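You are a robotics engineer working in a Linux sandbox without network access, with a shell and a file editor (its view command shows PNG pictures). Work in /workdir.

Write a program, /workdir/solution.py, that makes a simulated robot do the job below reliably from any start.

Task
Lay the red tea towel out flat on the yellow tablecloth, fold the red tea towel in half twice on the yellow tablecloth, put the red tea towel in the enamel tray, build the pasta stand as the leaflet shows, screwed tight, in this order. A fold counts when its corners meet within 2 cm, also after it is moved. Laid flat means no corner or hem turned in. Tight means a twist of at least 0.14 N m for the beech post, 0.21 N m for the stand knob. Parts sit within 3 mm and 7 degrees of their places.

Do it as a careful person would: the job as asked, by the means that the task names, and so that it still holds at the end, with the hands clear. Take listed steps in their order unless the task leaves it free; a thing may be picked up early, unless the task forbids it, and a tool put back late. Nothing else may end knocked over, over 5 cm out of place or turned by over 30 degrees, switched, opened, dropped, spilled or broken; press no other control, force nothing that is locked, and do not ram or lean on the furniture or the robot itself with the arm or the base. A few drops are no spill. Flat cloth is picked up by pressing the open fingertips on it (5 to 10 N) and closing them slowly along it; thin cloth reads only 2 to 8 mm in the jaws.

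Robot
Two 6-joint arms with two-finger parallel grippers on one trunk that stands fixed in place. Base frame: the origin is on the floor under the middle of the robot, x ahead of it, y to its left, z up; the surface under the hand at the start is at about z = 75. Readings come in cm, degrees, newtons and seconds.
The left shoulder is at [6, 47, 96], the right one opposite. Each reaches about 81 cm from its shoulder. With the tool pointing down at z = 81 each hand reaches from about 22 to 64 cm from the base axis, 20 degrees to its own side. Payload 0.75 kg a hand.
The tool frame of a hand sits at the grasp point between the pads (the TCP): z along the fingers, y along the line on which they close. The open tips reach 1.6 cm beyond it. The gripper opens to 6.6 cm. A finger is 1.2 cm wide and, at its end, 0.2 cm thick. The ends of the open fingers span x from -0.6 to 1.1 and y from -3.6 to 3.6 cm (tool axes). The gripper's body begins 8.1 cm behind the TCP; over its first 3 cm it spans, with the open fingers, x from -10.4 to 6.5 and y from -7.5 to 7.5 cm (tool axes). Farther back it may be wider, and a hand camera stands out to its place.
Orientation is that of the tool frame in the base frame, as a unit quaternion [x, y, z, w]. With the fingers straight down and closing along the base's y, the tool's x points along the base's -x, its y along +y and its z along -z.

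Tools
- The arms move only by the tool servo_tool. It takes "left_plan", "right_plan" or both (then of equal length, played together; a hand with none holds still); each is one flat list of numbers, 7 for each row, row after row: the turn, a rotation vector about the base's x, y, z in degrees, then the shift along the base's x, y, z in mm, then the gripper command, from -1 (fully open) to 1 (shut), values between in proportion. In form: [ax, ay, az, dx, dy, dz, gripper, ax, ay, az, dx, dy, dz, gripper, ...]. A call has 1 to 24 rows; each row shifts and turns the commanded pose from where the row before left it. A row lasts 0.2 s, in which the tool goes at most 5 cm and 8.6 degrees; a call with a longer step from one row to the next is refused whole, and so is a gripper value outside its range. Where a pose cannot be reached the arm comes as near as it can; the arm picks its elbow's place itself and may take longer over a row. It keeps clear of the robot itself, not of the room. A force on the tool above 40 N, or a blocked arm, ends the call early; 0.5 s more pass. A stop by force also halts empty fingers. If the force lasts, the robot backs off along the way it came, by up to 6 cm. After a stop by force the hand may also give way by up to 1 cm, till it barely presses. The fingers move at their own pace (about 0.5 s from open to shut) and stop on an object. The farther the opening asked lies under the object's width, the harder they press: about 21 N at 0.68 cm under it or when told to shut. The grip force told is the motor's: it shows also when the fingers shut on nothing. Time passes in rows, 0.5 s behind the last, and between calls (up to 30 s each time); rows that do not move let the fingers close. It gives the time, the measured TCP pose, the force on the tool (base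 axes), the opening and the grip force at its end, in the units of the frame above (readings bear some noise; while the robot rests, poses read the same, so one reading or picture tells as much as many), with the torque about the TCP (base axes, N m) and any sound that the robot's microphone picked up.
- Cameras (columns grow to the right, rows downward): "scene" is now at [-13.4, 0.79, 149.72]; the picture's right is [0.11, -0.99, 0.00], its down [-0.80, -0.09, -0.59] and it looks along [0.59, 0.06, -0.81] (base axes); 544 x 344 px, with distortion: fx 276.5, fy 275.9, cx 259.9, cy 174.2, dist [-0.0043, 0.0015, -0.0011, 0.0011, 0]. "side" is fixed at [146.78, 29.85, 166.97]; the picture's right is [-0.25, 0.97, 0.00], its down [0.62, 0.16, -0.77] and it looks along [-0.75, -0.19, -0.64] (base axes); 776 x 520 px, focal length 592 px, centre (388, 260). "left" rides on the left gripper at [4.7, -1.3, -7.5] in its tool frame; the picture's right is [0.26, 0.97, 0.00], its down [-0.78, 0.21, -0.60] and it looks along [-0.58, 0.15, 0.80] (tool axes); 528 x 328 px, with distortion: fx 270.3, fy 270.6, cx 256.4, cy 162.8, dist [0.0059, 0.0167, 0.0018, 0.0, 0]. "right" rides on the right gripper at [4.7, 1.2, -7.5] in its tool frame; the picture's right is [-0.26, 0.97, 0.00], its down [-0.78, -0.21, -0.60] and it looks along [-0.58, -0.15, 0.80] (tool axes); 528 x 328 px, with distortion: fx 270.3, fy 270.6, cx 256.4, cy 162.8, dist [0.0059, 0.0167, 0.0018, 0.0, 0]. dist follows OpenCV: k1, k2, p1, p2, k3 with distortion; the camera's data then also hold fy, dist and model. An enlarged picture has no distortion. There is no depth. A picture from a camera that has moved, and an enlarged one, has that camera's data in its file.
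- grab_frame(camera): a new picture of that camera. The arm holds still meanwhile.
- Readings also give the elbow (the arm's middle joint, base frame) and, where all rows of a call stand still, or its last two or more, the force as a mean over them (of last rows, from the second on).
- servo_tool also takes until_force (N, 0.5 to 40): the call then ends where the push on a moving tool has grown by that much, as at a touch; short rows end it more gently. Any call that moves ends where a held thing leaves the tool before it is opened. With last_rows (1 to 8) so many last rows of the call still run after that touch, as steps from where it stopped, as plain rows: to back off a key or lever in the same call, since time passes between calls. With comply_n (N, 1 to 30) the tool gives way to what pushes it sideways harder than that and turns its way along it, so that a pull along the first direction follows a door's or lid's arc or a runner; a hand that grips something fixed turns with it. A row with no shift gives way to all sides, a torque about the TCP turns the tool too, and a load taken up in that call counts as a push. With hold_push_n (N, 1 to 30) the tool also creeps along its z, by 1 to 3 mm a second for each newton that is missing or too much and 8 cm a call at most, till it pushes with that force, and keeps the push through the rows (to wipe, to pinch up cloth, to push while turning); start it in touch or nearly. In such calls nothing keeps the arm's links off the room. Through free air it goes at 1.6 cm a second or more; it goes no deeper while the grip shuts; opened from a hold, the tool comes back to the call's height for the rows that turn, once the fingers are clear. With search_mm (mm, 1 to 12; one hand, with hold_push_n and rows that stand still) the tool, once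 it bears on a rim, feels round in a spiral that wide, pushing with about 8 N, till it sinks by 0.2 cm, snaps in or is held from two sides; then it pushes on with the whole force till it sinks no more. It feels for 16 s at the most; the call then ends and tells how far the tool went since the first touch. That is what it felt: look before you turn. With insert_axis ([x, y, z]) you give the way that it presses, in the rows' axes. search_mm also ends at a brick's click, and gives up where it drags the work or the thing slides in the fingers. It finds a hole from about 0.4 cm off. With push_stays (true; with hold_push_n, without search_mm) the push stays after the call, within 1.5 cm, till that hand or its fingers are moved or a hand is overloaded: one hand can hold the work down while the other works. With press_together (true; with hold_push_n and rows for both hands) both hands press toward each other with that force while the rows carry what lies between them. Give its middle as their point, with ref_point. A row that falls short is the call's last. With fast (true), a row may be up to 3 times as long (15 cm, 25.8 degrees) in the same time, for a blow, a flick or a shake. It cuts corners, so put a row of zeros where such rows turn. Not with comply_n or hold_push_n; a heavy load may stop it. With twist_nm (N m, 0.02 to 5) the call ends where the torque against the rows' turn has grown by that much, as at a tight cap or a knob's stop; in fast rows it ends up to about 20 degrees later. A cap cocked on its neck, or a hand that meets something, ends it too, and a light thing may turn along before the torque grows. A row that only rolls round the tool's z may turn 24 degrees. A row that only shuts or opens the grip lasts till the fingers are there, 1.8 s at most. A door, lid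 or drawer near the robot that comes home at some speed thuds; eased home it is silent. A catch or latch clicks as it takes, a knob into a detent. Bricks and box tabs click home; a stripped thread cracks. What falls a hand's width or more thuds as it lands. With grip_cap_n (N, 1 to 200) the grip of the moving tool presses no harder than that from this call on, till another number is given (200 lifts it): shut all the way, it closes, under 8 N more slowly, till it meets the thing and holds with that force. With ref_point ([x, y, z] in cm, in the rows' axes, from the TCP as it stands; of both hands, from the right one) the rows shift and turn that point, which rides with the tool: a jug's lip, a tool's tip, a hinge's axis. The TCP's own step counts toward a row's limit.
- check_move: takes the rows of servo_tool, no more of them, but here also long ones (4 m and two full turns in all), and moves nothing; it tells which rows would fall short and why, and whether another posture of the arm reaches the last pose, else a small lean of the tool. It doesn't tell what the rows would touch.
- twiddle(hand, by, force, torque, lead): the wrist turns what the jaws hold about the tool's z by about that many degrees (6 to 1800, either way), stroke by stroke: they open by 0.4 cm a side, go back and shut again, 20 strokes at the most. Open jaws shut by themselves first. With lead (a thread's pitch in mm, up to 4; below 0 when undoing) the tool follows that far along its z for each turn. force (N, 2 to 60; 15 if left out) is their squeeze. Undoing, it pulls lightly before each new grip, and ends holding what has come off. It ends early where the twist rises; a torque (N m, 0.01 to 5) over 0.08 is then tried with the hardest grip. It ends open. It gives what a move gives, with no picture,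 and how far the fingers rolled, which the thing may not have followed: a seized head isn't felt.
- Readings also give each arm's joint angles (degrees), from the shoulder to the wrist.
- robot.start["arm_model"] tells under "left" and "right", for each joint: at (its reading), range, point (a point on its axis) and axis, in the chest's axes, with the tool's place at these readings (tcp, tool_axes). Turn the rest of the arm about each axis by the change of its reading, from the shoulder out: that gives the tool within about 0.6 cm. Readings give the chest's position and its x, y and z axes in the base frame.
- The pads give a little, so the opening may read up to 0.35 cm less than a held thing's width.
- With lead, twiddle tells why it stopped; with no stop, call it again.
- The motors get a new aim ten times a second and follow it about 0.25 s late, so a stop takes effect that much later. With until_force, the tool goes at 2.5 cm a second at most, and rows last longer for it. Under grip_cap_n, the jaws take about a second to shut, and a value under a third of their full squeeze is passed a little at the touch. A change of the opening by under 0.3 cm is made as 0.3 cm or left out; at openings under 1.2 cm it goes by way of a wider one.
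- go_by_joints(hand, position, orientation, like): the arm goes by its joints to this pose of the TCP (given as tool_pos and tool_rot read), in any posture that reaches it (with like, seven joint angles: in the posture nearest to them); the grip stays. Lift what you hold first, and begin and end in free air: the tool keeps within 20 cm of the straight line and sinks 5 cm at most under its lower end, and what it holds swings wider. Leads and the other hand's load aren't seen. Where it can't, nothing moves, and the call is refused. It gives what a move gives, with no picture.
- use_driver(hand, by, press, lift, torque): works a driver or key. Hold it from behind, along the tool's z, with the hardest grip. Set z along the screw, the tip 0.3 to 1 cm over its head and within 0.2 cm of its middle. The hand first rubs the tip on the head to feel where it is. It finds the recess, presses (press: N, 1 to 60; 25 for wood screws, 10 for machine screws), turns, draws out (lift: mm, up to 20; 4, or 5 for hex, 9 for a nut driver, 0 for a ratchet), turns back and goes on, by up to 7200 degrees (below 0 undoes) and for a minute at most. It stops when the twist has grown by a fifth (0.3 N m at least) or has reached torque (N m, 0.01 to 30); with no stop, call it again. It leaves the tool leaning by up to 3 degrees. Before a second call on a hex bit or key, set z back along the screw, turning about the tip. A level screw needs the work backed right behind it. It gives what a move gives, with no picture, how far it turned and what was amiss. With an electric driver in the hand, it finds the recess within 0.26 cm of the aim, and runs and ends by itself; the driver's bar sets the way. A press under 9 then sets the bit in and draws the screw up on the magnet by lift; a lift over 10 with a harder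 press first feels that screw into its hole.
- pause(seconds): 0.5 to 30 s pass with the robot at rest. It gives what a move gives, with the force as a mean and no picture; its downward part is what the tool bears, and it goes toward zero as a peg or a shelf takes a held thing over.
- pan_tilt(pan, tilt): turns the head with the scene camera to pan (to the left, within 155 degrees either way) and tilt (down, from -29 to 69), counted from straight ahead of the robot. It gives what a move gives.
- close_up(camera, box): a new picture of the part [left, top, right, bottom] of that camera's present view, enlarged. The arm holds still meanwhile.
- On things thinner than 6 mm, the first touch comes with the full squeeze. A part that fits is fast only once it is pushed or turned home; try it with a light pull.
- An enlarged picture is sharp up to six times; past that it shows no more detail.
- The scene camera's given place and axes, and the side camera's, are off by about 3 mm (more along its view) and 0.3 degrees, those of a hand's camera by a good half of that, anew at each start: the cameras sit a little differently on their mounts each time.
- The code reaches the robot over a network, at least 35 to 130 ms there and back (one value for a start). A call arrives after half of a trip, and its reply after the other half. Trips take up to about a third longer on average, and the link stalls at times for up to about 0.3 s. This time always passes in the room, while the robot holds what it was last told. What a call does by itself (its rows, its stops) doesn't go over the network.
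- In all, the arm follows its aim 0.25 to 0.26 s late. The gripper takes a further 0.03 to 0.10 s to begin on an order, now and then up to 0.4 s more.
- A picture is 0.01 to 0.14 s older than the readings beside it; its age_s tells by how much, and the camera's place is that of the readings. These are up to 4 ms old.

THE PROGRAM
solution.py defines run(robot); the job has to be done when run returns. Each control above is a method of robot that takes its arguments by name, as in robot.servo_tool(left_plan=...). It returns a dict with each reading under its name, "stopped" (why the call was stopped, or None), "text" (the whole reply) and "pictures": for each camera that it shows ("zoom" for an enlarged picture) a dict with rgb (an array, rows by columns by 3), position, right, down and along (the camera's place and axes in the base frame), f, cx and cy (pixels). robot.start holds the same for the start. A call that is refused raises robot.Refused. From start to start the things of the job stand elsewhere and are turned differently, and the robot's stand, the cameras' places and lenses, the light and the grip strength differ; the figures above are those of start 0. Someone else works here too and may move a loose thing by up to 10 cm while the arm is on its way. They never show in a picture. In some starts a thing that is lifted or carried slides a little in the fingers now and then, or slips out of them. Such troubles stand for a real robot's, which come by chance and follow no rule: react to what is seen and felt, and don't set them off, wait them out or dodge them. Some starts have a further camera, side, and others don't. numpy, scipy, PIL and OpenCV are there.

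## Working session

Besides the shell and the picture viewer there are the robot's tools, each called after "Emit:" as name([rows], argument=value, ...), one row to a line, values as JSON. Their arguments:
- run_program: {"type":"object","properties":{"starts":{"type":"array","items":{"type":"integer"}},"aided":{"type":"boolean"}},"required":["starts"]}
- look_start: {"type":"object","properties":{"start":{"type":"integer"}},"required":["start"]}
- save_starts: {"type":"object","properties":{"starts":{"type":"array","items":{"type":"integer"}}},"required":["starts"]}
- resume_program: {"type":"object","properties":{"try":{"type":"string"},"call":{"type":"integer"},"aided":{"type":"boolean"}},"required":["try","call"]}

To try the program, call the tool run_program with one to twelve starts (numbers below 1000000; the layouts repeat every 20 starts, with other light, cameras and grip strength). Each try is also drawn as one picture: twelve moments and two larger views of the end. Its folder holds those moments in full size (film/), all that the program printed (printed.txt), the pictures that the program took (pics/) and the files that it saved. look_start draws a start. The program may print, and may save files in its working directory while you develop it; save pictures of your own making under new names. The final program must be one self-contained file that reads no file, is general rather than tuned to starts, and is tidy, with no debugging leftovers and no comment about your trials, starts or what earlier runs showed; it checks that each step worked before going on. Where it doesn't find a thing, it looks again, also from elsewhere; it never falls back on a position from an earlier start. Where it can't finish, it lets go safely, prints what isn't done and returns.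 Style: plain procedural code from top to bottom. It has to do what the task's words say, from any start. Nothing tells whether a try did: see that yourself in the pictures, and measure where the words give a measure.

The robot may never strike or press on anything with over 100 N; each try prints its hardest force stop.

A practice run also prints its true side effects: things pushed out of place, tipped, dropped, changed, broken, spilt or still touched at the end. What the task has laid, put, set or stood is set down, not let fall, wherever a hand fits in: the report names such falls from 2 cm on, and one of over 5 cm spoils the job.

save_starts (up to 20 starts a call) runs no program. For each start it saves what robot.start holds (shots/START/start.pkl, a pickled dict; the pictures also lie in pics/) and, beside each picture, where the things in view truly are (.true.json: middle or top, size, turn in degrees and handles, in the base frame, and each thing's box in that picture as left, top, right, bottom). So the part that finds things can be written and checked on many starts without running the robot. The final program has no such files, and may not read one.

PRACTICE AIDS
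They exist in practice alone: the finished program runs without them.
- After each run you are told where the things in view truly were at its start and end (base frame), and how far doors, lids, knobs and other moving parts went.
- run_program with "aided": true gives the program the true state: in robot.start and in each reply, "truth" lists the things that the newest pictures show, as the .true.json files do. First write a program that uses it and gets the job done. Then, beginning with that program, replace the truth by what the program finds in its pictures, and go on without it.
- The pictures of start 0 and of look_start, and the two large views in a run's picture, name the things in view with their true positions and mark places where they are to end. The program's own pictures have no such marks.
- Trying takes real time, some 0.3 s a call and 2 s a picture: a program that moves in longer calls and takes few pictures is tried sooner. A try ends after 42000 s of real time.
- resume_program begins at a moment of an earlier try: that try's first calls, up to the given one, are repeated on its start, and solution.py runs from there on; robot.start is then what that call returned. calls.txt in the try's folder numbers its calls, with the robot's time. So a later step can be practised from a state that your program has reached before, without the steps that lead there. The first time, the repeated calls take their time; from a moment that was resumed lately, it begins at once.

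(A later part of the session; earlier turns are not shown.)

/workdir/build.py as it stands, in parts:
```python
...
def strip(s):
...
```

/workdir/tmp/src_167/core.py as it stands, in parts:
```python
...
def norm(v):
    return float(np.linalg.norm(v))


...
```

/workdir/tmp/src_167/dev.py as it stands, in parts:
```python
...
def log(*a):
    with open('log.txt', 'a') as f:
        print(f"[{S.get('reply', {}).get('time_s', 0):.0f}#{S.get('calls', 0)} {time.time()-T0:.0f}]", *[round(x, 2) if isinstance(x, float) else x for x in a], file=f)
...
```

View /workdir/tmp/m.png

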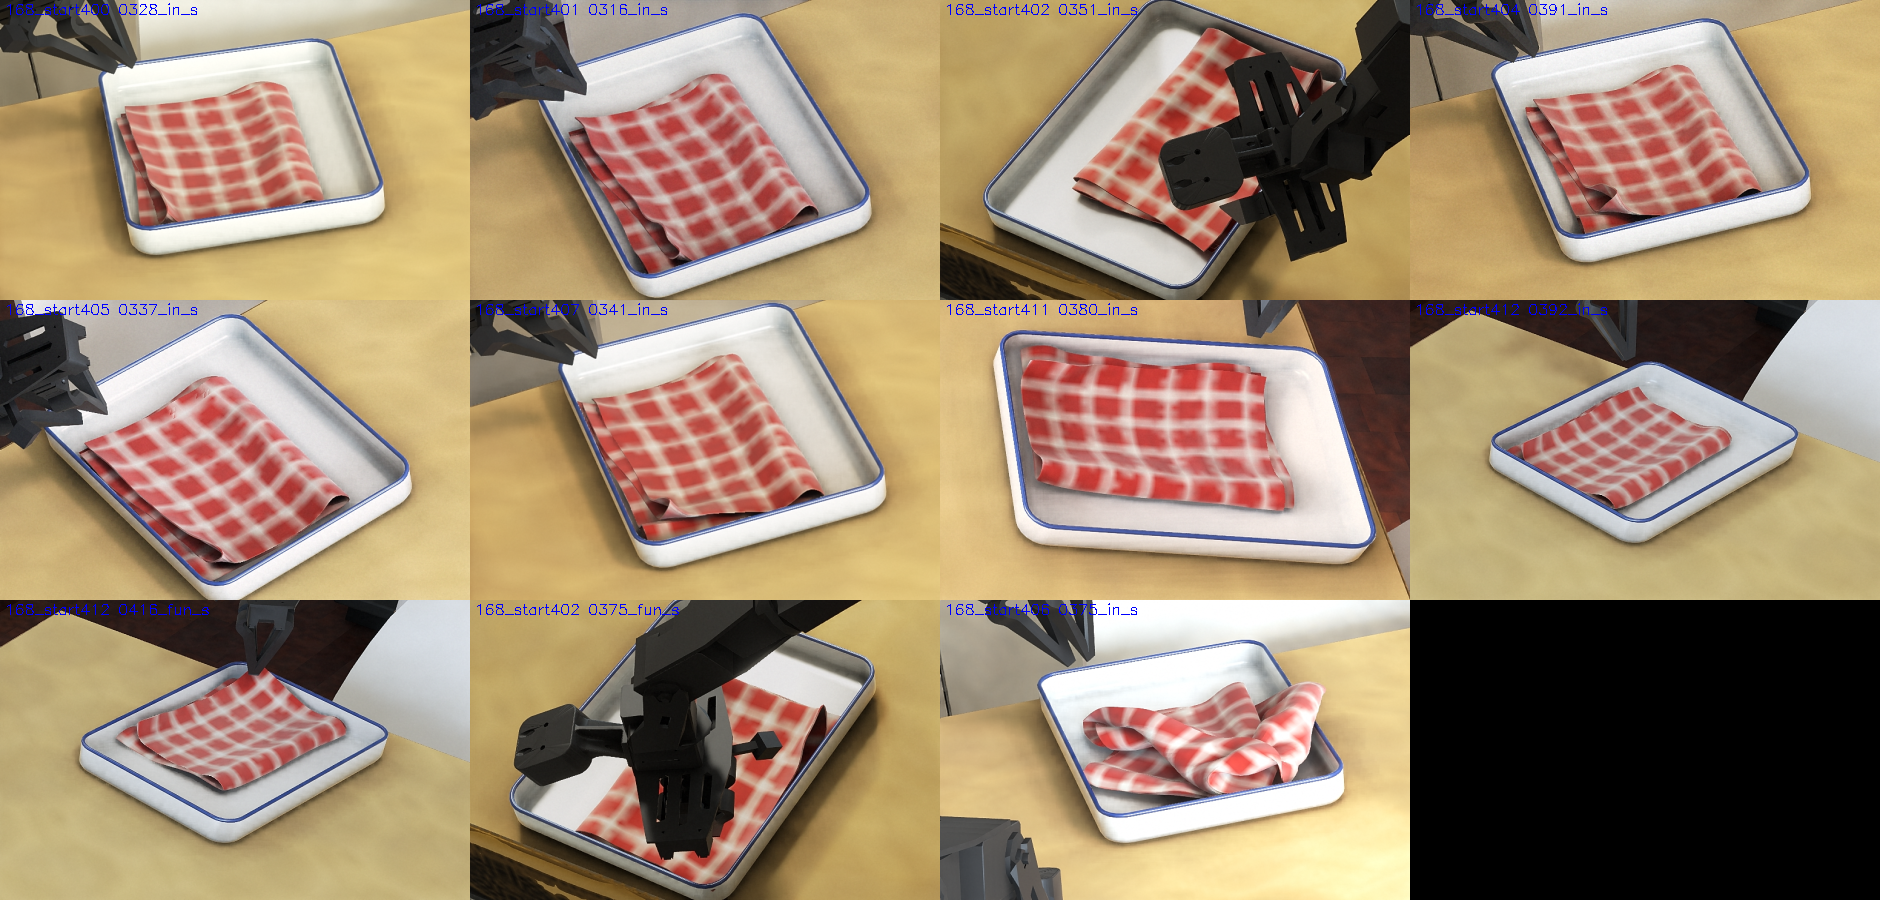

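```bash
cd /workdir; cat > tmp/r1.py <<'E'
import sys,glob,re,numpy as np
def nums(s): return np.array([float(x) for x in re.findall(r'-?\d+\.?\d*(?:e[-+]\d+)?',s)])
f=lambda a:' '.join('%4.1f'%x for x in a)
rows=[]
for run in sys.argv[1:]:
  for d in sorted(glob.glob(f'/workdir/runs/{run}_start*')):
    o=[];sw=[];W=np.nan;on=False;f1=None;G=np.nan;op=None;nxt=False
    for l in open(d+'/log.txt'):
        t=l.split('] ',1)[-1].strip()
        if 'checkpoint towel' in t or ('checkpoint flat' in t and sw): break
        if 'checkpoint drawn1' in t: on=True;sw=[]
        if 'checkpoint even1' in t: on=False; e1=last
        if on and t.startswith('drawn left'): op=[float(x) for x in re.findall(r' o([\d.]+)',t)][::-1]
        if on and t.startswith('SWING'): sw.append(nums(t))
        if 'checkpoint fold1' in t: nxt=True
        if t.startswith('seen ') and '|' in t:
            last=nums(t)[:12].reshape(4,3)
            if nxt: f1=last;nxt=False
        if on and t.startswith('OVERLAP 1'): o.append(nums(t)[1:])
        if t.startswith('OVERLAP 2'): x=nums(t)[1:]; G=x[8]-x[9]
        if t.startswith('in ') and '|' in t: c=nums(t)[:12].reshape(4,3); W=max(np.linalg.norm(p-q) for p in c for q in c)
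    if o and sw:
        rows.append(([sw[-1][1],sw[-1][0],*(f1[1]-f1[0])[:2],*(f1[2]-f1[3])[:2],*(e1[0]-e1[1])[1::-1],*(e1[3]-e1[2])[1::-1],G,W],d[-3:],op,sw))
print('      rL   rR  | f1 right x y, left x y | even: r short, side, l short, side | G W')
for r,n,op,sw in sorted(rows): print(n,f(r[:2]),'|',f(r[2:6]),'|',f(r[6:10]),'|',f(r[10:]),'|',' ; '.join('%.1f/%.1f x%.1f/%.1f'%(s[0],s[1],s[4],s[5]) for s in sw))
a=np.array([r[0] for r in rows]);np.set_printoptions(precision=2,suppress=True,linewidth=200)
print(np.nanmedian(a,0),np.nanstd(a,0))
E
python3 tmp/r1.py 164 165 167 168
```

```text
      rL   rR  | f1 right x y, left x y | even: r short, side, l short, side | G W
337 13.1 12.7 | -0.6 -0.6 -1.2 -0.4 |  0.0  0.8 -0.6  0.7 |  0.7  2.1 | 12.7/13.1 x-0.5/-0.2
320 13.1 12.7 | -0.5  0.1  0.9 -0.1 |  0.0 -0.4  1.4 -0.3 |  0.7  2.4 | 12.7/13.1 x-0.1/0.6
411 14.7 11.9 |  0.1 -0.4  0.1 -0.4 |  0.3 -0.1  0.6  0.0 |  1.0  1.4 | 12.7/13.1 x0.1/1.0 ; 12.7/14.2 x0.3/0.9 ; 12.7/14.9 x0.0/0.8 ; 12.7/15.5 x-0.6/0.4 ; 12.7/15.6 x-0.7/-0.6 ; 11.9/15.7 x0.1/-1.1 ; 11.9/14.8 x0.1/0.3 ; 11.9/14.7 x-0.1/0.5
358 14.8 12.7 | -0.7 -0.2 -0.3 -0.6 |  0.2  0.4  0.6  0.4 |  1.1  2.0 | 12.7/13.1 x0.3/0.8 ; 12.7/14.3 x0.3/0.7 ; 12.7/14.8 x0.1/0.1
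397 14.8 12.7 | -0.4 -1.0 -0.3 -1.0 |  0.9  0.3  1.3  0.6 |  1.3  1.4 | 12.7/13.1 x-0.1/0.7 ; 12.7/14.3 x0.1/0.5 ; 12.7/14.8 x0.0/0.1
335 14.9 12.7 | -0.4 -0.3  0.1 -0.1 |  0.0  0.3  0.4  0.0 |  1.0  1.1 | 12.7/13.1 x0.1/0.7 ; 12.7/14.3 x0.0/0.7 ; 12.7/14.9 x-0.3/0.1
354 14.9 12.7 | -0.2 -0.2  0.0 -0.5 |  0.0  0.1  0.6  0.1 |  1.0  1.5 | 12.7/13.1 x-0.1/0.7 ; 12.7/14.4 x0.1/0.6 ; 12.7/14.9 x0.0/0.1
382 15.0 13.1 | -0.9 -1.0 -0.1  0.3 | -0.5  0.4  0.4 -0.5 |  1.4  1.6 | 12.7/13.1 x0.4/0.8 ; 12.8/13.7 x0.4/0.8 ; 13.1/14.3 x-0.1/0.7 ; 13.1/15.0 x-0.3/0.2
327 15.0 12.7 | -1.9 -0.4  0.5  0.2 | -0.7  0.3  0.8 -0.8 |  1.5  1.9 | 12.7/13.1 x0.1/0.8 ; 12.7/14.1 x0.2/0.8 ; 12.7/15.0 x-0.7/0.4
385 15.0 12.7 | -0.3 -0.1 -0.1 -0.1 |  0.0  0.1  0.2  0.0 |  0.8  1.3 | 12.7/13.1 x0.0/0.8 ; 12.7/14.2 x0.2/0.9 ; 12.7/14.7 x-0.2/0.4 ; 12.7/15.0 x-0.1/0.3
407 15.0 12.7 |  0.0 -0.2  0.3 -0.2 |  0.0  0.2  0.4  0.1 |  0.8  1.9 | 12.7/13.1 x-0.0/0.7 ; 12.7/14.2 x-0.0/0.7 ; 12.7/15.0 x0.1/0.1
412 15.0 13.4 | -0.9 -0.1 -0.2 -0.8 |  0.4  0.0  0.9  0.1 |  1.1  2.2 | 12.7/13.1 x0.6/0.8 ; 13.4/14.6 x0.1/0.4 ; 13.4/15.0 x-0.3/-0.1
342 15.0 12.7 | -0.7 -0.7 -0.2 -0.6 |  0.5  0.0  1.1  0.4 |  nan  nan | 12.7/13.1 x-0.3/0.7 ; 12.7/14.2 x0.0/0.6 ; 12.7/14.8 x-0.1/0.3 ; 12.7/15.0 x-0.1/0.0
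321 15.1 12.7 | -0.5  0.0  0.4  0.0 | -0.3 -0.3  1.3 -0.4 |  2.3  2.4 | 12.7/13.1 x-0.1/0.7 ; 12.7/14.4 x-0.0/0.7 ; 12.7/15.1 x-0.3/0.3
323 15.1 11.5 | -0.7  0.0  0.1  0.3 | -0.6  0.2  0.2 -0.4 |  nan  nan | 12.7/13.1 x-0.1/0.7 ; 12.7/14.3 x0.2/0.8 ; 12.7/15.1 x-1.0/0.1 ; 12.0/15.1 x-1.1/-0.1 ; 11.5/15.1 x-0.5/0.1
404 15.1 13.2 | -0.3 -0.9 -0.1 -0.4 |  0.9  0.5  1.1  0.2 |  1.6  1.7 | 12.7/13.1 x0.0/0.8 ; 12.7/13.9 x0.4/0.8 ; 13.2/14.5 x-0.2/0.6 ; 13.2/15.1 x-0.0/-0.2
400 15.2 13.6 | -0.3 -0.7 -0.4 -0.5 |  0.7  0.4  0.6  0.4 |  1.1  1.6 | 12.7/13.1 x0.4/1.0 ; 13.6/14.3 x-0.1/0.9 ; 13.6/15.2 x0.1/-0.1
395 15.2 12.7 |  0.1 -0.5 -0.4 -0.6 |  0.3  0.4  0.6  0.3 | -0.3  nan | 12.7/13.1 x-0.1/0.8 ; 12.7/14.0 x0.1/0.8 ; 12.7/14.8 x-0.0/0.7 ; 12.7/15.2 x-0.2/-0.0
336 15.2 12.7 | -0.3 -0.5 -0.4 -0.2 |  0.5 -0.1  1.0  0.0 |  1.4  1.6 | 12.7/13.1 x0.3/0.8 ; 12.7/14.4 x-0.0/0.8 ; 12.7/15.2 x-0.2/0.1
353 15.3 12.7 | -0.4 -1.2  0.3 -0.2 |  0.4  1.1  0.5  0.1 |  0.9  2.2 | 12.7/13.1 x-0.3/0.8 ; 12.7/13.8 x-0.1/0.6 ; 12.7/14.4 x-0.1/0.7 ; 12.7/14.8 x-0.4/0.4 ; 12.7/15.3 x-0.2/0.2
357 15.3 12.7 | -0.8 -0.3  0.1 -0.2 |  0.2  0.2  0.7  0.0 |  0.8  1.6 | 12.7/13.1 x-0.0/0.6 ; 12.7/14.4 x0.1/0.5 ; 12.7/15.1 x-0.2/0.5 ; 12.7/15.3 x-0.3/-0.1
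384 15.4 12.7 | -0.3 -0.4  0.6  0.3 |  0.2 -0.1  1.0 -0.6 |  0.7  1.2 | 12.7/13.1 x0.3/0.5 ; 12.7/13.9 x0.4/0.6 ; 12.7/14.6 x0.2/0.7 ; 12.7/15.4 x-0.0/0.3
396 15.4 12.7 | -0.2 -0.9 -0.6 -0.6 |  0.3  0.7 -0.1  0.8 |  2.2  nan | 12.7/13.1 x0.1/0.8 ; 12.7/13.8 x0.0/0.8 ; 12.7/14.4 x-0.1/0.6 ; 12.7/15.4 x-0.1/0.0
393 15.4 12.7 | -1.1  0.2  0.1  0.0 | -0.8  0.0  0.3  0.0 |  1.2  nan | 12.7/13.1 x-0.1/0.8 ; 12.7/14.1 x0.0/0.8 ; 12.7/14.8 x-0.3/0.4 ; 12.7/15.4 x-0.4/-0.1
338 15.4 13.2 | -0.7 -1.0 -0.3 -0.1 |  0.0  0.4  0.2  0.0 |  0.9  1.4 | 12.7/13.1 x0.5/0.8 ; 12.7/14.2 x0.5/0.9 ; 13.2/14.8 x0.1/0.9 ; 13.2/15.4 x-0.3/0.2
343 15.4 12.7 | -1.0 -0.2  0.2 -0.3 |  0.5 -0.3  1.1 -0.1 |  1.2  1.8 | 12.7/13.1 x0.1/0.9 ; 12.7/13.9 x0.2/1.0 ; 12.7/14.7 x-0.0/0.8 ; 12.7/15.4 x0.1/0.1
402 15.4 12.7 | -0.6 -0.6  0.1 -0.5 |  0.3  0.3  0.5  0.1 |  0.9  1.7 | 12.7/13.1 x-0.2/0.8 ; 12.7/14.1 x-0.1/0.8 ; 12.7/14.7 x-0.4/0.6 ; 12.7/15.4 x-0.1/-0.1
339 15.4 12.7 | -0.3 -0.4  0.3 -0.1 |  0.2  0.1  1.0 -0.3 |  1.6  1.4 | 12.7/13.1 x0.4/0.8 ; 12.7/14.1 x0.2/0.8 ; 12.7/14.8 x0.1/0.8 ; 12.7/15.4 x-0.1/0.4
405 15.4 13.3 |  0.1 -0.8  0.1 -0.4 |  0.9  0.3  0.8 -0.1 |  0.9  1.2 | 12.7/13.1 x0.1/0.7 ; 12.7/13.9 x0.5/0.6 ; 13.3/14.7 x-0.1/0.6 ; 13.3/15.4 x-0.1/0.3
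340 15.5 12.7 | -0.2 -0.1 -0.4  0.0 |  0.5 -0.4  0.6 -0.1 |  1.4  2.2 | 12.7/13.1 x0.2/0.6 ; 12.7/13.9 x0.3/0.6 ; 12.7/14.7 x0.0/0.8 ; 12.7/15.5 x0.2/-0.4
399 15.5 12.7 | -0.9 -0.3 -0.4 -0.3 |  0.0  0.5 -0.3  0.5 |  0.5  2.3 | 12.7/13.1 x0.0/0.9 ; 12.7/14.2 x0.2/0.9 ; 12.7/14.9 x-0.0/0.5 ; 12.7/15.5 x-0.2/-0.1
398 15.5 12.7 | -0.8 -0.6 -0.5 -0.5 |  0.3  0.6  0.5  0.2 |  0.9  1.9 | 12.7/13.1 x0.0/0.8 ; 12.7/14.2 x0.2/0.8 ; 12.7/14.8 x0.1/0.8 ; 12.7/15.5 x-0.1/0.2
387 15.5 12.7 | -0.3 -0.7 -0.5 -1.0 |  0.0  0.1  0.8  0.1 |  0.9  nan | 12.7/13.1 x-0.1/0.7 ; 12.7/14.4 x0.2/0.8 ; 12.7/15.2 x0.2/0.3 ; 12.7/15.5 x0.1/-0.4
333 15.6 11.5 | -2.0  0.8  0.3  0.7 | -2.7  0.7  0.0 -1.1 |  0.7  6.5 | 12.7/13.1 x0.2/1.2 ; 12.7/14.4 x0.0/1.2 ; 12.7/15.3 x-0.6/0.9 ; 12.7/15.9 x-1.8/0.3 ; 11.5/15.9 x-2.0/-0.5 ; 11.5/15.3 x-2.6/0.5 ; 11.5/15.3 x-1.5/0.9 ; 11.5/15.6 x-2.1/0.5
403 15.6 12.7 | -0.8 -0.2 -0.2 -0.6 | -0.2  0.3  0.4  0.4 |  0.8  1.4 | 12.7/13.1 x0.2/0.7 ; 12.7/14.2 x0.2/0.7 ; 12.7/15.0 x-0.0/0.4 ; 12.7/15.6 x-0.1/-0.3
332 15.7 11.5 | -1.1 -0.8 -0.4 -0.3 |  0.3  0.6  0.4  0.2 |  1.4  1.7 | 12.7/13.1 x0.3/0.8 ; 12.7/14.1 x0.4/0.7 ; 12.7/14.7 x0.1/0.8 ; 12.7/15.5 x-0.8/0.8 ; 12.7/16.1 x-1.7/-0.4 ; 11.5/15.7 x-1.6/-0.1 ; 11.5/15.7 x-2.1/-0.1 ; 11.5/15.7 x-0.3/0.3
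344 15.7 12.7 | -0.6 -0.2  0.2 -0.2 |  0.2 -0.1  1.1 -0.1 |  1.3  1.6 | 12.7/13.1 x-0.0/0.7 ; 12.7/14.5 x0.1/0.7 ; 12.7/15.4 x0.1/0.3 ; 12.7/15.7 x-0.2/-0.0
341 15.8 12.7 |  0.2 -0.9 -0.8 -0.8 |  0.5  0.5  0.4  0.7 |  0.9  1.8 | 12.7/13.1 x0.0/0.9 ; 12.7/14.2 x0.1/0.8 ; 12.7/15.2 x0.1/0.6 ; 12.7/15.8 x0.4/-0.7
352 16.0 12.7 | -0.9  0.0  0.1  0.1 | -0.5  0.3  0.2 -0.2 |  1.1  2.6 | 12.7/13.1 x0.1/0.6 ; 12.7/14.3 x0.2/0.6 ; 12.7/14.7 x0.1/0.7 ; 12.7/15.4 x-0.3/0.7 ; 12.7/16.0 x-0.6/0.1
401 16.0 13.2 | -0.9  0.0  0.3  0.0 | -0.8  0.3  0.6 -0.2 |  0.7  1.7 | 12.7/13.1 x0.4/0.9 ; 13.0/14.4 x0.5/0.8 ; 13.2/15.1 x0.3/0.6 ; 13.2/16.0 x-0.3/0.1
345 16.0 13.5 | -1.1 -0.4 -0.6  0.0 | -0.5  0.7 -0.5  0.2 |  0.2  1.2 | 12.7/13.1 x0.6/0.7 ; 13.5/14.1 x0.3/0.6 ; 13.5/14.7 x0.1/0.8 ; 13.5/15.3 x-0.6/0.4 ; 13.5/15.7 x-0.2/0.4 ; 13.5/16.0 x-0.4/-0.5
406 16.1 12.1 | -1.2  0.5  1.1 -0.1 | -1.1  0.2  1.6 -0.9 | -0.4 15.3 | 12.7/13.1 x-1.2/1.1 ; 12.1/14.0 x0.3/0.6 ; 12.1/14.7 x0.4/0.7 ; 12.1/15.4 x0.3/0.7 ; 12.1/16.1 x-0.6/0.2
346 16.3 14.2 | -0.3 -0.1 -0.3  0.0 |  0.2  0.3  0.2 -0.3 |  1.0  1.4 | 12.7/13.1 x0.5/1.1 ; 13.5/14.2 x0.6/1.0 ; 14.2/15.0 x0.3/1.0 ; 14.2/15.6 x0.0/0.8 ; 14.2/16.3 x-0.1/0.1
334 16.4 11.5 | -1.6  0.5  1.1  0.4 | -0.8 -0.2  0.8 -1.1 |  1.7  3.0 | 12.7/13.1 x-0.2/1.0 ; 12.7/14.5 x-0.1/0.9 ; 12.7/15.1 x-0.4/0.7 ; 12.7/16.0 x-1.6/0.3 ; 11.5/16.0 x-0.0/0.6 ; 11.5/16.4 x-0.2/0.5
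380 16.7 12.7 |  0.2 -0.1  0.2 -0.5 |  0.5  0.0  0.5  0.3 |  1.0  2.4 | 12.7/13.1 x-0.0/0.6 ; 12.7/14.6 x0.2/0.5 ; 12.7/15.1 x0.2/0.4 ; 12.7/15.7 x0.2/0.5 ; 12.7/16.3 x0.1/0.3 ; 12.7/16.7 x0.0/0.0
[15.37 12.72 -0.6  -0.3   0.   -0.2   0.2   0.3   0.6   0.    1.    1.73] [0.65 0.52 0.49 0.43 0.46 0.36 0.63 0.32 0.47 0.43 0.5  2.28]
```

```bash
cd /workdir && grep -n "NOD" src/*.py && grep -n "def measured" -A22 src/towel.py && grep -n "def fold_once" -A70 src/towel.py
```

```text
src/_e.py:96:NOD = (12, -8, -25)[START % 3]
src/t9.py:24:NOD = (12, -8, -25)[START % 3]
src/towel.py:13:NOD = -10
src/towel.py:790:    steps = (0, 3, 10, 0), (2, 9, 48, 0), (7, 25, 48, 0), (7, 25, NOD, 15), (7, 25, NOD, 15), (7, 25, 48, 0)
627:def measured(*size, within=2.5):
628-    """The corners of the towel, which has to have that length and width; it is drawn up first if it hangs over the table's edge."""
629-    corners = see_towel()["corners"]
630-    if corners[::3, 0].min() < S["edge"] + 0.3 and sides_of(corners)[::2].min() < size[0] - 2:
631-        draw_up(size[0])
632-        corners = see_towel()["corners"]
633-    log('sides', sides_of(corners)); errs('now')
634-    need(abs(sides_of(corners) - np.tile(size, 2)).max() < within, "the towel does not lie evenly")
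635-    return corners
636-
637-
638-def fold_once():
639-    """Lays the towel's far half over its near one."""
640-    length, width = TOWEL
641-    measured(length, width)
642-    span, inset = take_far_edge(push_out(length), length, 1)
643-    swing_over(near_corners(), span - 0.4, inset + 0.3, length, -20, SPARE[1], (0.45, 0.25))
644-
645-
646-def fold_again():
647-    """Folds the doubled towel in half; the outer layer has the longer way round the crease."""
648-    length, width = TOWEL[1], TOWEL[0] / 2
649-    measured(length, width, within=3)
638:def fold_once():
639-    """Lays the towel's far half over its near one."""
640-    length, width = TOWEL
641-    measured(length, width)
642-    span, inset = take_far_edge(push_out(length), length, 1)
643-    swing_over(near_corners(), span - 0.4, inset + 0.3, length, -20, SPARE[1], (0.45, 0.25))
644-
645-
646-def fold_again():
647-    """Folds the doubled towel in half; the outer layer has the longer way round the crease."""
648-    length, width = TOWEL[1], TOWEL[0] / 2
649-    measured(length, width, within=3)
650-    span, inset = take_far_edge(push_out(length), length, 2)
651-    near = near_corners()
652-    creep = np.clip(0.25 + (width - apart(*near)) / 3, 0.25, 0.7)  # the upper half creeps away from the open side when the towel is moved
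653-    swing_over(near, span, inset - creep, length, 9, SPARE[2], (0.55, 0.5), (2, 4.85), 0.65)
654-    brush_off()
655-
656-
657-def turn_round():
658-    """Drags the once folded towel round by the left end of its crease, till its right side faces the robot."""
659-    corners = measured(TOWEL[0] / 2, TOWEL[1], within=4.5)
660-    stroke([inside_corner(corners, 2), *(on_table(*at) for at in TURN)], -60)
661-
662-
663-def pat(corner, inward):
664-    """Wipes open and presses down a corner that a grip has left curled up."""
665-    yaw, top = bearing(corner - shoulder("left")), corner[2] - TABLE
666-    travel({"left": fingertips("left", corner + 4.5 * inward, top + 3, yaw, 0)}, TABLE + 8, opening=0, rest=0)
667-    for way in (((4.5, 0.7), (2.5, 0.3)), ((2.3, 1.0), (1.4, 0.3))):
668-        carry({"left": [fingertips("left", corner + at * inward, top + height, yaw, 0) for at, height in way]}, 1.0, 0)
669-        bear({"left": still([0] * 3)}, 3)
670-        hs('pat')
671-    rise(["left"], TABLE + 5, rest=0)
672-    errs('PATTED')
673-
674-
675-def from_above(point, yaw):
676-    """A picture of the left hand's camera from straight over point, looking on toward yaw."""
677-    R = tool(yaw, -22)
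678-    travel({"left": (drawn_in("left", point + 30 * UP - R @ S["mount"]["left"]["eye"], R, 2), R)}, TABLE + 8, opening=OPEN, rest=3)
679-    return look("left")
680-
681-
682-def see_layers(corner, inward, beside, fold):
683-    """Looks at a corner of the folded towel; returns the corner, how far the top layer ends short of it, and how much more than half the length lies under that."""
684-    half, yaw = TOWEL[fold - 1] / 2, closing_along(inward, corner, "left")
685-    m = table_map(from_above(corner + 2 * beside + (half - 5) * inward - 7 * heading(yaw), yaw), TABLE + 0.3)
686-    outline = places(largest(m["towel"]))
687-    edge = edge_at(outline, edge_at(outline, corner + 3.5 * inward, beside) + 3 * beside, inward)
688-    over = apart(edge, edge_at(outline, edge, -inward)) - half
689-    least = max(2 * over - 2.4 if fold == 1 else over - 0.5, -0.6)
690-    short = (np.angle(stripes_at(m, edge, inward, 4.2) / S["stripes"][fold]) / (2 * np.pi) * STRIPE - least) % STRIPE + least
691-    return edge - 3 * beside, short, over
692-
693-
694-def jog(edge, way, short):
695-    """One finger pins what shows beyond the top layer at that point of the edge, and the other draws the top layer up to it."""
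696-    inset, wide, slope = max(0.42, short - 1.6), 5.0, 5
697-    by = min(short - inset + 0.7, 2.3)
698-    R = rot(slope * np.cross(way, UP)) @ tool(closing_along(way, edge, "left"))
699-    p = edge + (inset + wide / 2 + 0.15) * way - R @ FINGERTIP
700-    travel({"left": (p - 1.5 * way + 4.5 * UP, R)}, TABLE + 8, opening=wide)
701-    p = p + edge_off("left", edge, way) * way
702-    for height in (2.5, 0.6):
703-        reach({"left": (p + height * UP, R)}, 0.3, 1.5)
704-    hs('down')
705-    press({"left": slope * np.sign(R[:, 1] @ way)}, 6)
706-    hs('pressed'); peek(True)
707-    S["grip"]["left"] = wide - by
708-    bear({"left": sum((row((ORIGIN, LEVEL), (-by / 8 * way, LEVEL), wide - by * k / 4) for k in range(1, 5)), [])}, 6)
```

```bash
cd /workdir && grep -n "def swing_over" -A90 src/towel.py && grep -n "def take_stack" -A60 src/towel.py && diff tmp/src_167/towel.py src/towel.py
```

```text
568:def swing_over(near, span, inset, length, tilt, spare, within, nearest=(2, 2), beyond=0.0):
569-    """Lays the held edge over the end that trails from it, anew with a wider or narrower swing till the crease is at half the length.
570-
571-    The hands land no nearer to the end than nearest.
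572-    A wider swing of the left hand would also roll up the right side along the diagonal, unless it keeps inward.
573-    A folded right side looks short enough while its crease still lies flat; one more swing, wider there by beyond, rolls that up.
574-    """
575-    hs('drawn'); tw('drawn'); errs('drawn'); log('near', near[:, :2].ravel(), 'span', span)
576-    v = unit(near[1] - near[0])
577-    pair, u = near[1] - np.outer(inset + vec(span, 0), v), np.cross(v, UP)
578-    radii, drawn, excess, inward = length / 2 - 6.4 + 0.4 * spare, both_tips(), np.zeros(2), 0.0
579-    widest = length / 2 - vec(*nearest)
580-    for _ in range(8):
581-        if excess.min() < -0.6:
582-            both([drawn], 1.2)
583-        swing(pair, length, radii, tilt, inward)
584-        edge, crease = lower_half(pair) or (np.zeros(2), length / 2 - spare)
585-        pair = pair + np.outer(edge, u)
586-        excess = crease + spare - edge - length / 2
587-        log('SWING', radii, 'edge', edge, 'excess', excess, 'along', (both_tips() - pair) @ u, inward)
588-        excess = 0.85 * excess + 0.15 * excess[::-1]
589-        wider = np.clip(length / 2 - (both_tips() - pair) @ u + np.minimum(excess, np.maximum(0.6, excess - 0.6)), length / 2 - 7.5, widest)
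590-        even = (excess > -0.55) & ((excess < within) | (radii == widest))
591-        if even.all():
592-            break
593-        by, radii = (wider - radii) * ~even, np.where(even, radii, wider)
594-        inward = np.clip(inward + 0.58 * by[1] - np.clip(excess[0] + 0.1, -0.8, 0.4), 0, 2.2)
595-    if beyond and excess[0] > -0.2:
596-        swing(pair, length, np.maximum((wider[0] + beyond, radii[1] - 0.1), length / 2 - vec(5, 5.65)), tilt, inward)
597-    hs('low'); tw('low')
598-    let_go(*HANDS, width=3.2)
599-
600-
601-def brush_off():
602-    """Takes the open hands away toward the robot, which tips over what stands up between their fingers."""
603-    carry({hand: [fingertips(hand, tips(hand) - back * heading(0), height, yaw_of(hand), 9) for back, height in ((0.5, 2.8), (4.5, 3.8))] for hand in HANDS}, 1.2, rest=0)
604-
605-
606-def turn_out_hem(back):
607-    """The edge that was held lies rolled up; it unrolls when both hands slide the folded towel out over the table's edge and back."""
608-    for _ in range(4):
609-        towel = see_towel()
610-        errs('released'); checkpoint('released')
611-        corners, sides = towel["corners"], sides_at(towel, 3.5)
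612-        pair = sides + np.outer((2.3, -0.13 * apart(*sides)), unit(sides[1] - sides[0]))
613-        if apart(pair[0], shoulder("right")) < REACH + 10.8:
614-            break
615-        stroke(inside_corner(corners, 0) + np.array([ORIGIN, on_table(0.8, 1.2) - corners[0]]))
616-    hover({hand: fingertips(hand, point, 0.7, 90) for hand, point in zip(("right", "left"), pair)})
617-    bear({hand: still([0] * 5) for hand in HANDS}, 4, push_stays=True)
618-    errs('pressed')
619-    while posture("right", *fingertips("right", on_table(back + 0.5, 3.8), 0.4, 90, 0)) is None and back > 10:
620-        back -= 0.5
621-    for x in (1.3, back):
622-        rub(dict(zip(("right", "left"), level_pair(x, 3.8, apart(*pair) + 0.7))), 90, 0)
623-        hs('slid'); tw('slid')
624-    rise(HANDS, TABLE + 5, rest=0)
625-
626-
627-def measured(*size, within=2.5):
628-    """The corners of the towel, which has to have that length and width; it is drawn up first if it hangs over the table's edge."""
629-    corners = see_towel()["corners"]
630-    if corners[::3, 0].min() < S["edge"] + 0.3 and sides_of(corners)[::2].min() < size[0] - 2:
631-        draw_up(size[0])
632-        corners = see_towel()["corners"]
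633-    log('sides', sides_of(corners)); errs('now')
634-    need(abs(sides_of(corners) - np.tile(size, 2)).max() < within, "the towel does not lie evenly")
635-    return corners
636-
637-
638-def fold_once():
639-    """Lays the towel's far half over its near one."""
640-    length, width = TOWEL
641-    measured(length, width)
642-    span, inset = take_far_edge(push_out(length), length, 1)
643-    swing_over(near_corners(), span - 0.4, inset + 0.3, length, -20, SPARE[1], (0.45, 0.25))
644-
645-
646-def fold_again():
647-    """Folds the doubled towel in half; the outer layer has the longer way round the crease."""
648-    length, width = TOWEL[1], TOWEL[0] / 2
649-    measured(length, width, within=3)
650-    span, inset = take_far_edge(push_out(length), length, 2)
651-    near = near_corners()
652-    creep = np.clip(0.25 + (width - apart(*near)) / 3, 0.25, 0.7)  # the upper half creeps away from the open side when the towel is moved
653-    swing_over(near, span, inset - creep, length, 9, SPARE[2], (0.55, 0.5), (2, 4.85), 0.65)
654-    brush_off()
655-
656-
657-def turn_round():
658-    """Drags the once folded towel round by the left end of its crease, till its right side faces the robot."""
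773:def take_stack(point):
774-    """The left hand takes the four corners by their faces, one finger under them, and lifts the towel till it hangs from them."""
775-    for yaw in range(20, 70, 2):
776-        R = rot(-75 * heading(yaw)) @ tool(yaw)
777-        if posture("left", point + vec(0, 1.2, -1.2) - R @ FINGERTIP, R) is not None:
778-            break
779-    rolled, before = R @ rot(-14 * UP), vec(-6, 1.5, 0)
780-    travel({"left": (point + before - rolled @ FINGERTIP, rolled)}, TABLE + 16, opening=OPEN)
781-    log('yaw', yaw); hs('before'); peek(True); tw('before')
782-    reach({"left": (point - rolled @ FINGERTIP, rolled)}, 0.3, 1.2)
783-    hs('round'); peek(True); tw('round')
784-    grip("left", 0, grip_cap_n=SQUEEZE)
785-    if grip("left", 0) < 0.15:
786-        let_go("left", width=OPEN)
787-        shift("left", before)
788-        raise Failed("the hand did not get hold of the towel's corners")
789-    hs('clamped'); peek(True); errs('CLAMPED')
790-    steps = (0, 3, 10, 0), (2, 9, 48, 0), (7, 25, 48, 0), (7, 25, NOD, 15), (7, 25, NOD, 15), (7, 25, 48, 0)
791-    path = [(point + vec(0, -back, up), rot(turn * UP) @ rot(dip * heading(10)) @ R) for back, up, dip, turn in steps]
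792-    need(carry({"left": [(p - R @ FINGERTIP, R) for p, R in path]}, 1.5, within=2.5), "the towel slipped from the hand")
793-    hs('hangs'); errs('HANGS'); tw('hangs')
794-
795-
796-def lay_in_tray():
797-    """Lifts the folded towel by its corners and lays it down trailing along the tray's diagonal."""
798-    tray = see_tray()
799-    point, turned = slide_to_side()
800-    take_stack(point)
801-    middle, yaw = tray_in(see_table()) or tray
802-    log('tray', middle, yaw)
803-    held, R, back = tips("left"), pose("left")[1], -heading(yaw + DIAGONAL)
804-    R = rot(min(yaw - turned - 2, 42) * UP) @ rot(max(angle(R[:, 2], -UP) - 40, 0) * unit(np.cross(UP, R[:, 2]))) @ R
805-    start, end = at_height(middle + 13.5 * back, held[2]), middle - 7.2 * back + (0.8 + angle(R[:, 2], -UP) / 20) * UP
806-    for way in ([start], [at_height(start, TABLE + 21.5), (start + end) / 2 - 1.5 * UP], [end]):
807-        need(carry({"left": [(p - R @ FINGERTIP, R) for p in way]}, 1.2, rest=3), "the towel slipped from the hand")
808-        hs('carried'); errs('CARRIED'); tw('carried')
809-    let_go("left", width=2.4)
810-    shift("left", -5 * R[:, 2], step=1.0)
811-    sz('in', middle, 13); errs('IN'); tw('in')
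812-
813-
814-def in_tray():
815-    middle, yaw = see_tray()
816-    outline = places(largest(table_map(see_table(), TABLE + 1)["checks"]))
817-    log('in tray', abs((outline - middle) @ rot(yaw * UP)).max(0))
818-    return len(outline) and (abs((outline - middle) @ rot(yaw * UP))[:, :2] < vec(*TRAY) / 2 + 1.8).all()
819-
820-
821-def fold_and_stow():
822-    """Does the towel's steps, with the tray slid aside; tells whether the corners meet, which only the last pass may leave undone."""
823-    leeway, last = 0.5 * S["failures"], S["failures"] == PASSES - 1
824-    attempt(move_tray, (on_table(31.5, TOWEL[1] + 10.5 + TRAY[0] / 2), 90))
825-    attempt(lay_flat, leeway, tries=8)
826-    attempt(fold_once)
827-    attempt(turn_out_hem, 14.5)
828-    checkpoint('fold1')
829-    attempt(turn_round)
830-    checkpoint('turned')
831-    even = attempt(even_up, 3, 0, 1) and attempt(even_up, 2, 1, 1)
832-    need(even or last, "the corners do not meet after the first fold")
833-    checkpoint('even1')
12a13
> NOD = -10
114c115
<         follow(lines({hand: path}, 0.6), {hand: 2.2}, hold_push_n=3, insert_axis=[0, 0, -1], push_stays=True)
---
>         follow(lines({hand: path}, 0.6, 2.5), {hand: 2.2}, hold_push_n=3, insert_axis=[0, 0, -1], push_stays=True)
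322,324c323,326
<     short = np.tile(TOWEL, 2) - sides_of(towel["corners"])
<     log('flat?', short, towel["cut"], area_in(towel["outline"]) / np.prod(TOWEL))
<     return lies_along(towel) and max(towel["cut"].max() - 1.3, short.max() - 2.2) < leeway and area_in(towel["outline"]) > 0.9 * np.prod(TOWEL)
---
>     short, shown = np.tile(TOWEL, 2) - sides_of(towel["corners"]), area_in(towel["outline"]) / np.prod(TOWEL)
>     log('flat?', short, towel["cut"], shown)
>     short[::2] -= np.clip(70 * (shown - 0.905), 0, 1.7)  # the far corners are seen less surely than the area
>     return lies_along(towel) and max(towel["cut"].max() - 1.3, short.max() - 2.2) < leeway and shown > 0.9
566c568
< def swing_over(near, span, inset, length, tilt, spare, within, beyond=0.0):
---
> def swing_over(near, span, inset, length, tilt, spare, within, nearest=(2, 2), beyond=0.0):
568a571
>     The hands land no nearer to the end than nearest.
575a579
>     widest = length / 2 - vec(*nearest)
585,586c589,590
<         wider = np.clip(length / 2 - (both_tips() - pair) @ u + np.minimum(excess, np.maximum(0.6, excess - 0.6)), length / 2 - 7.5, length / 2 - 2)
<         even = (excess > -0.55) & (excess < within)
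---
>         wider = np.clip(length / 2 - (both_tips() - pair) @ u + np.minimum(excess, np.maximum(0.6, excess - 0.6)), length / 2 - 7.5, widest)
>         even = (excess > -0.55) & ((excess < within) | (radii == widest))
592c596
<         swing(pair, length, vec(max(wider[0] + beyond, length / 2 - 5), radii[1] - 0.1), tilt, inward)
---
>         swing(pair, length, np.maximum((wider[0] + beyond, radii[1] - 0.1), length / 2 - vec(5, 5.65)), tilt, inward)
648,649c652,653
<     creep = np.clip((width + 0.6 - apart(*near)) / 2, 0.3, 1.1)  # the upper half creeps away from the open side when the towel is moved
<     swing_over(near, span, inset - creep, length, 9, SPARE[2], (0.55, 0.5), 0.65)
---
>     creep = np.clip(0.25 + (width - apart(*near)) / 3, 0.25, 0.7)  # the upper half creeps away from the open side when the towel is moved
>     swing_over(near, span, inset - creep, length, 9, SPARE[2], (0.55, 0.5), (2, 4.85), 0.65)
786,787c790,792
<     path = [(point + vec(0, -back, up), rot(dip * heading(10)) @ R) for back, up, dip in ((0, 3, 10), (2, 9, 48), (7, 25, 48))]
<     need(carry({"left": [(p - R @ FINGERTIP, R) for p, R in path]}, 1.5), "the towel slipped from the hand")
---
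>     steps = (0, 3, 10, 0), (2, 9, 48, 0), (7, 25, 48, 0), (7, 25, NOD, 15), (7, 25, NOD, 15), (7, 25, 48, 0)
>     path = [(point + vec(0, -back, up), rot(turn * UP) @ rot(dip * heading(10)) @ R) for back, up, dip, turn in steps]
>     need(carry({"left": [(p - R @ FINGERTIP, R) for p, R in path]}, 1.5, within=2.5), "the towel slipped from the hand")
```

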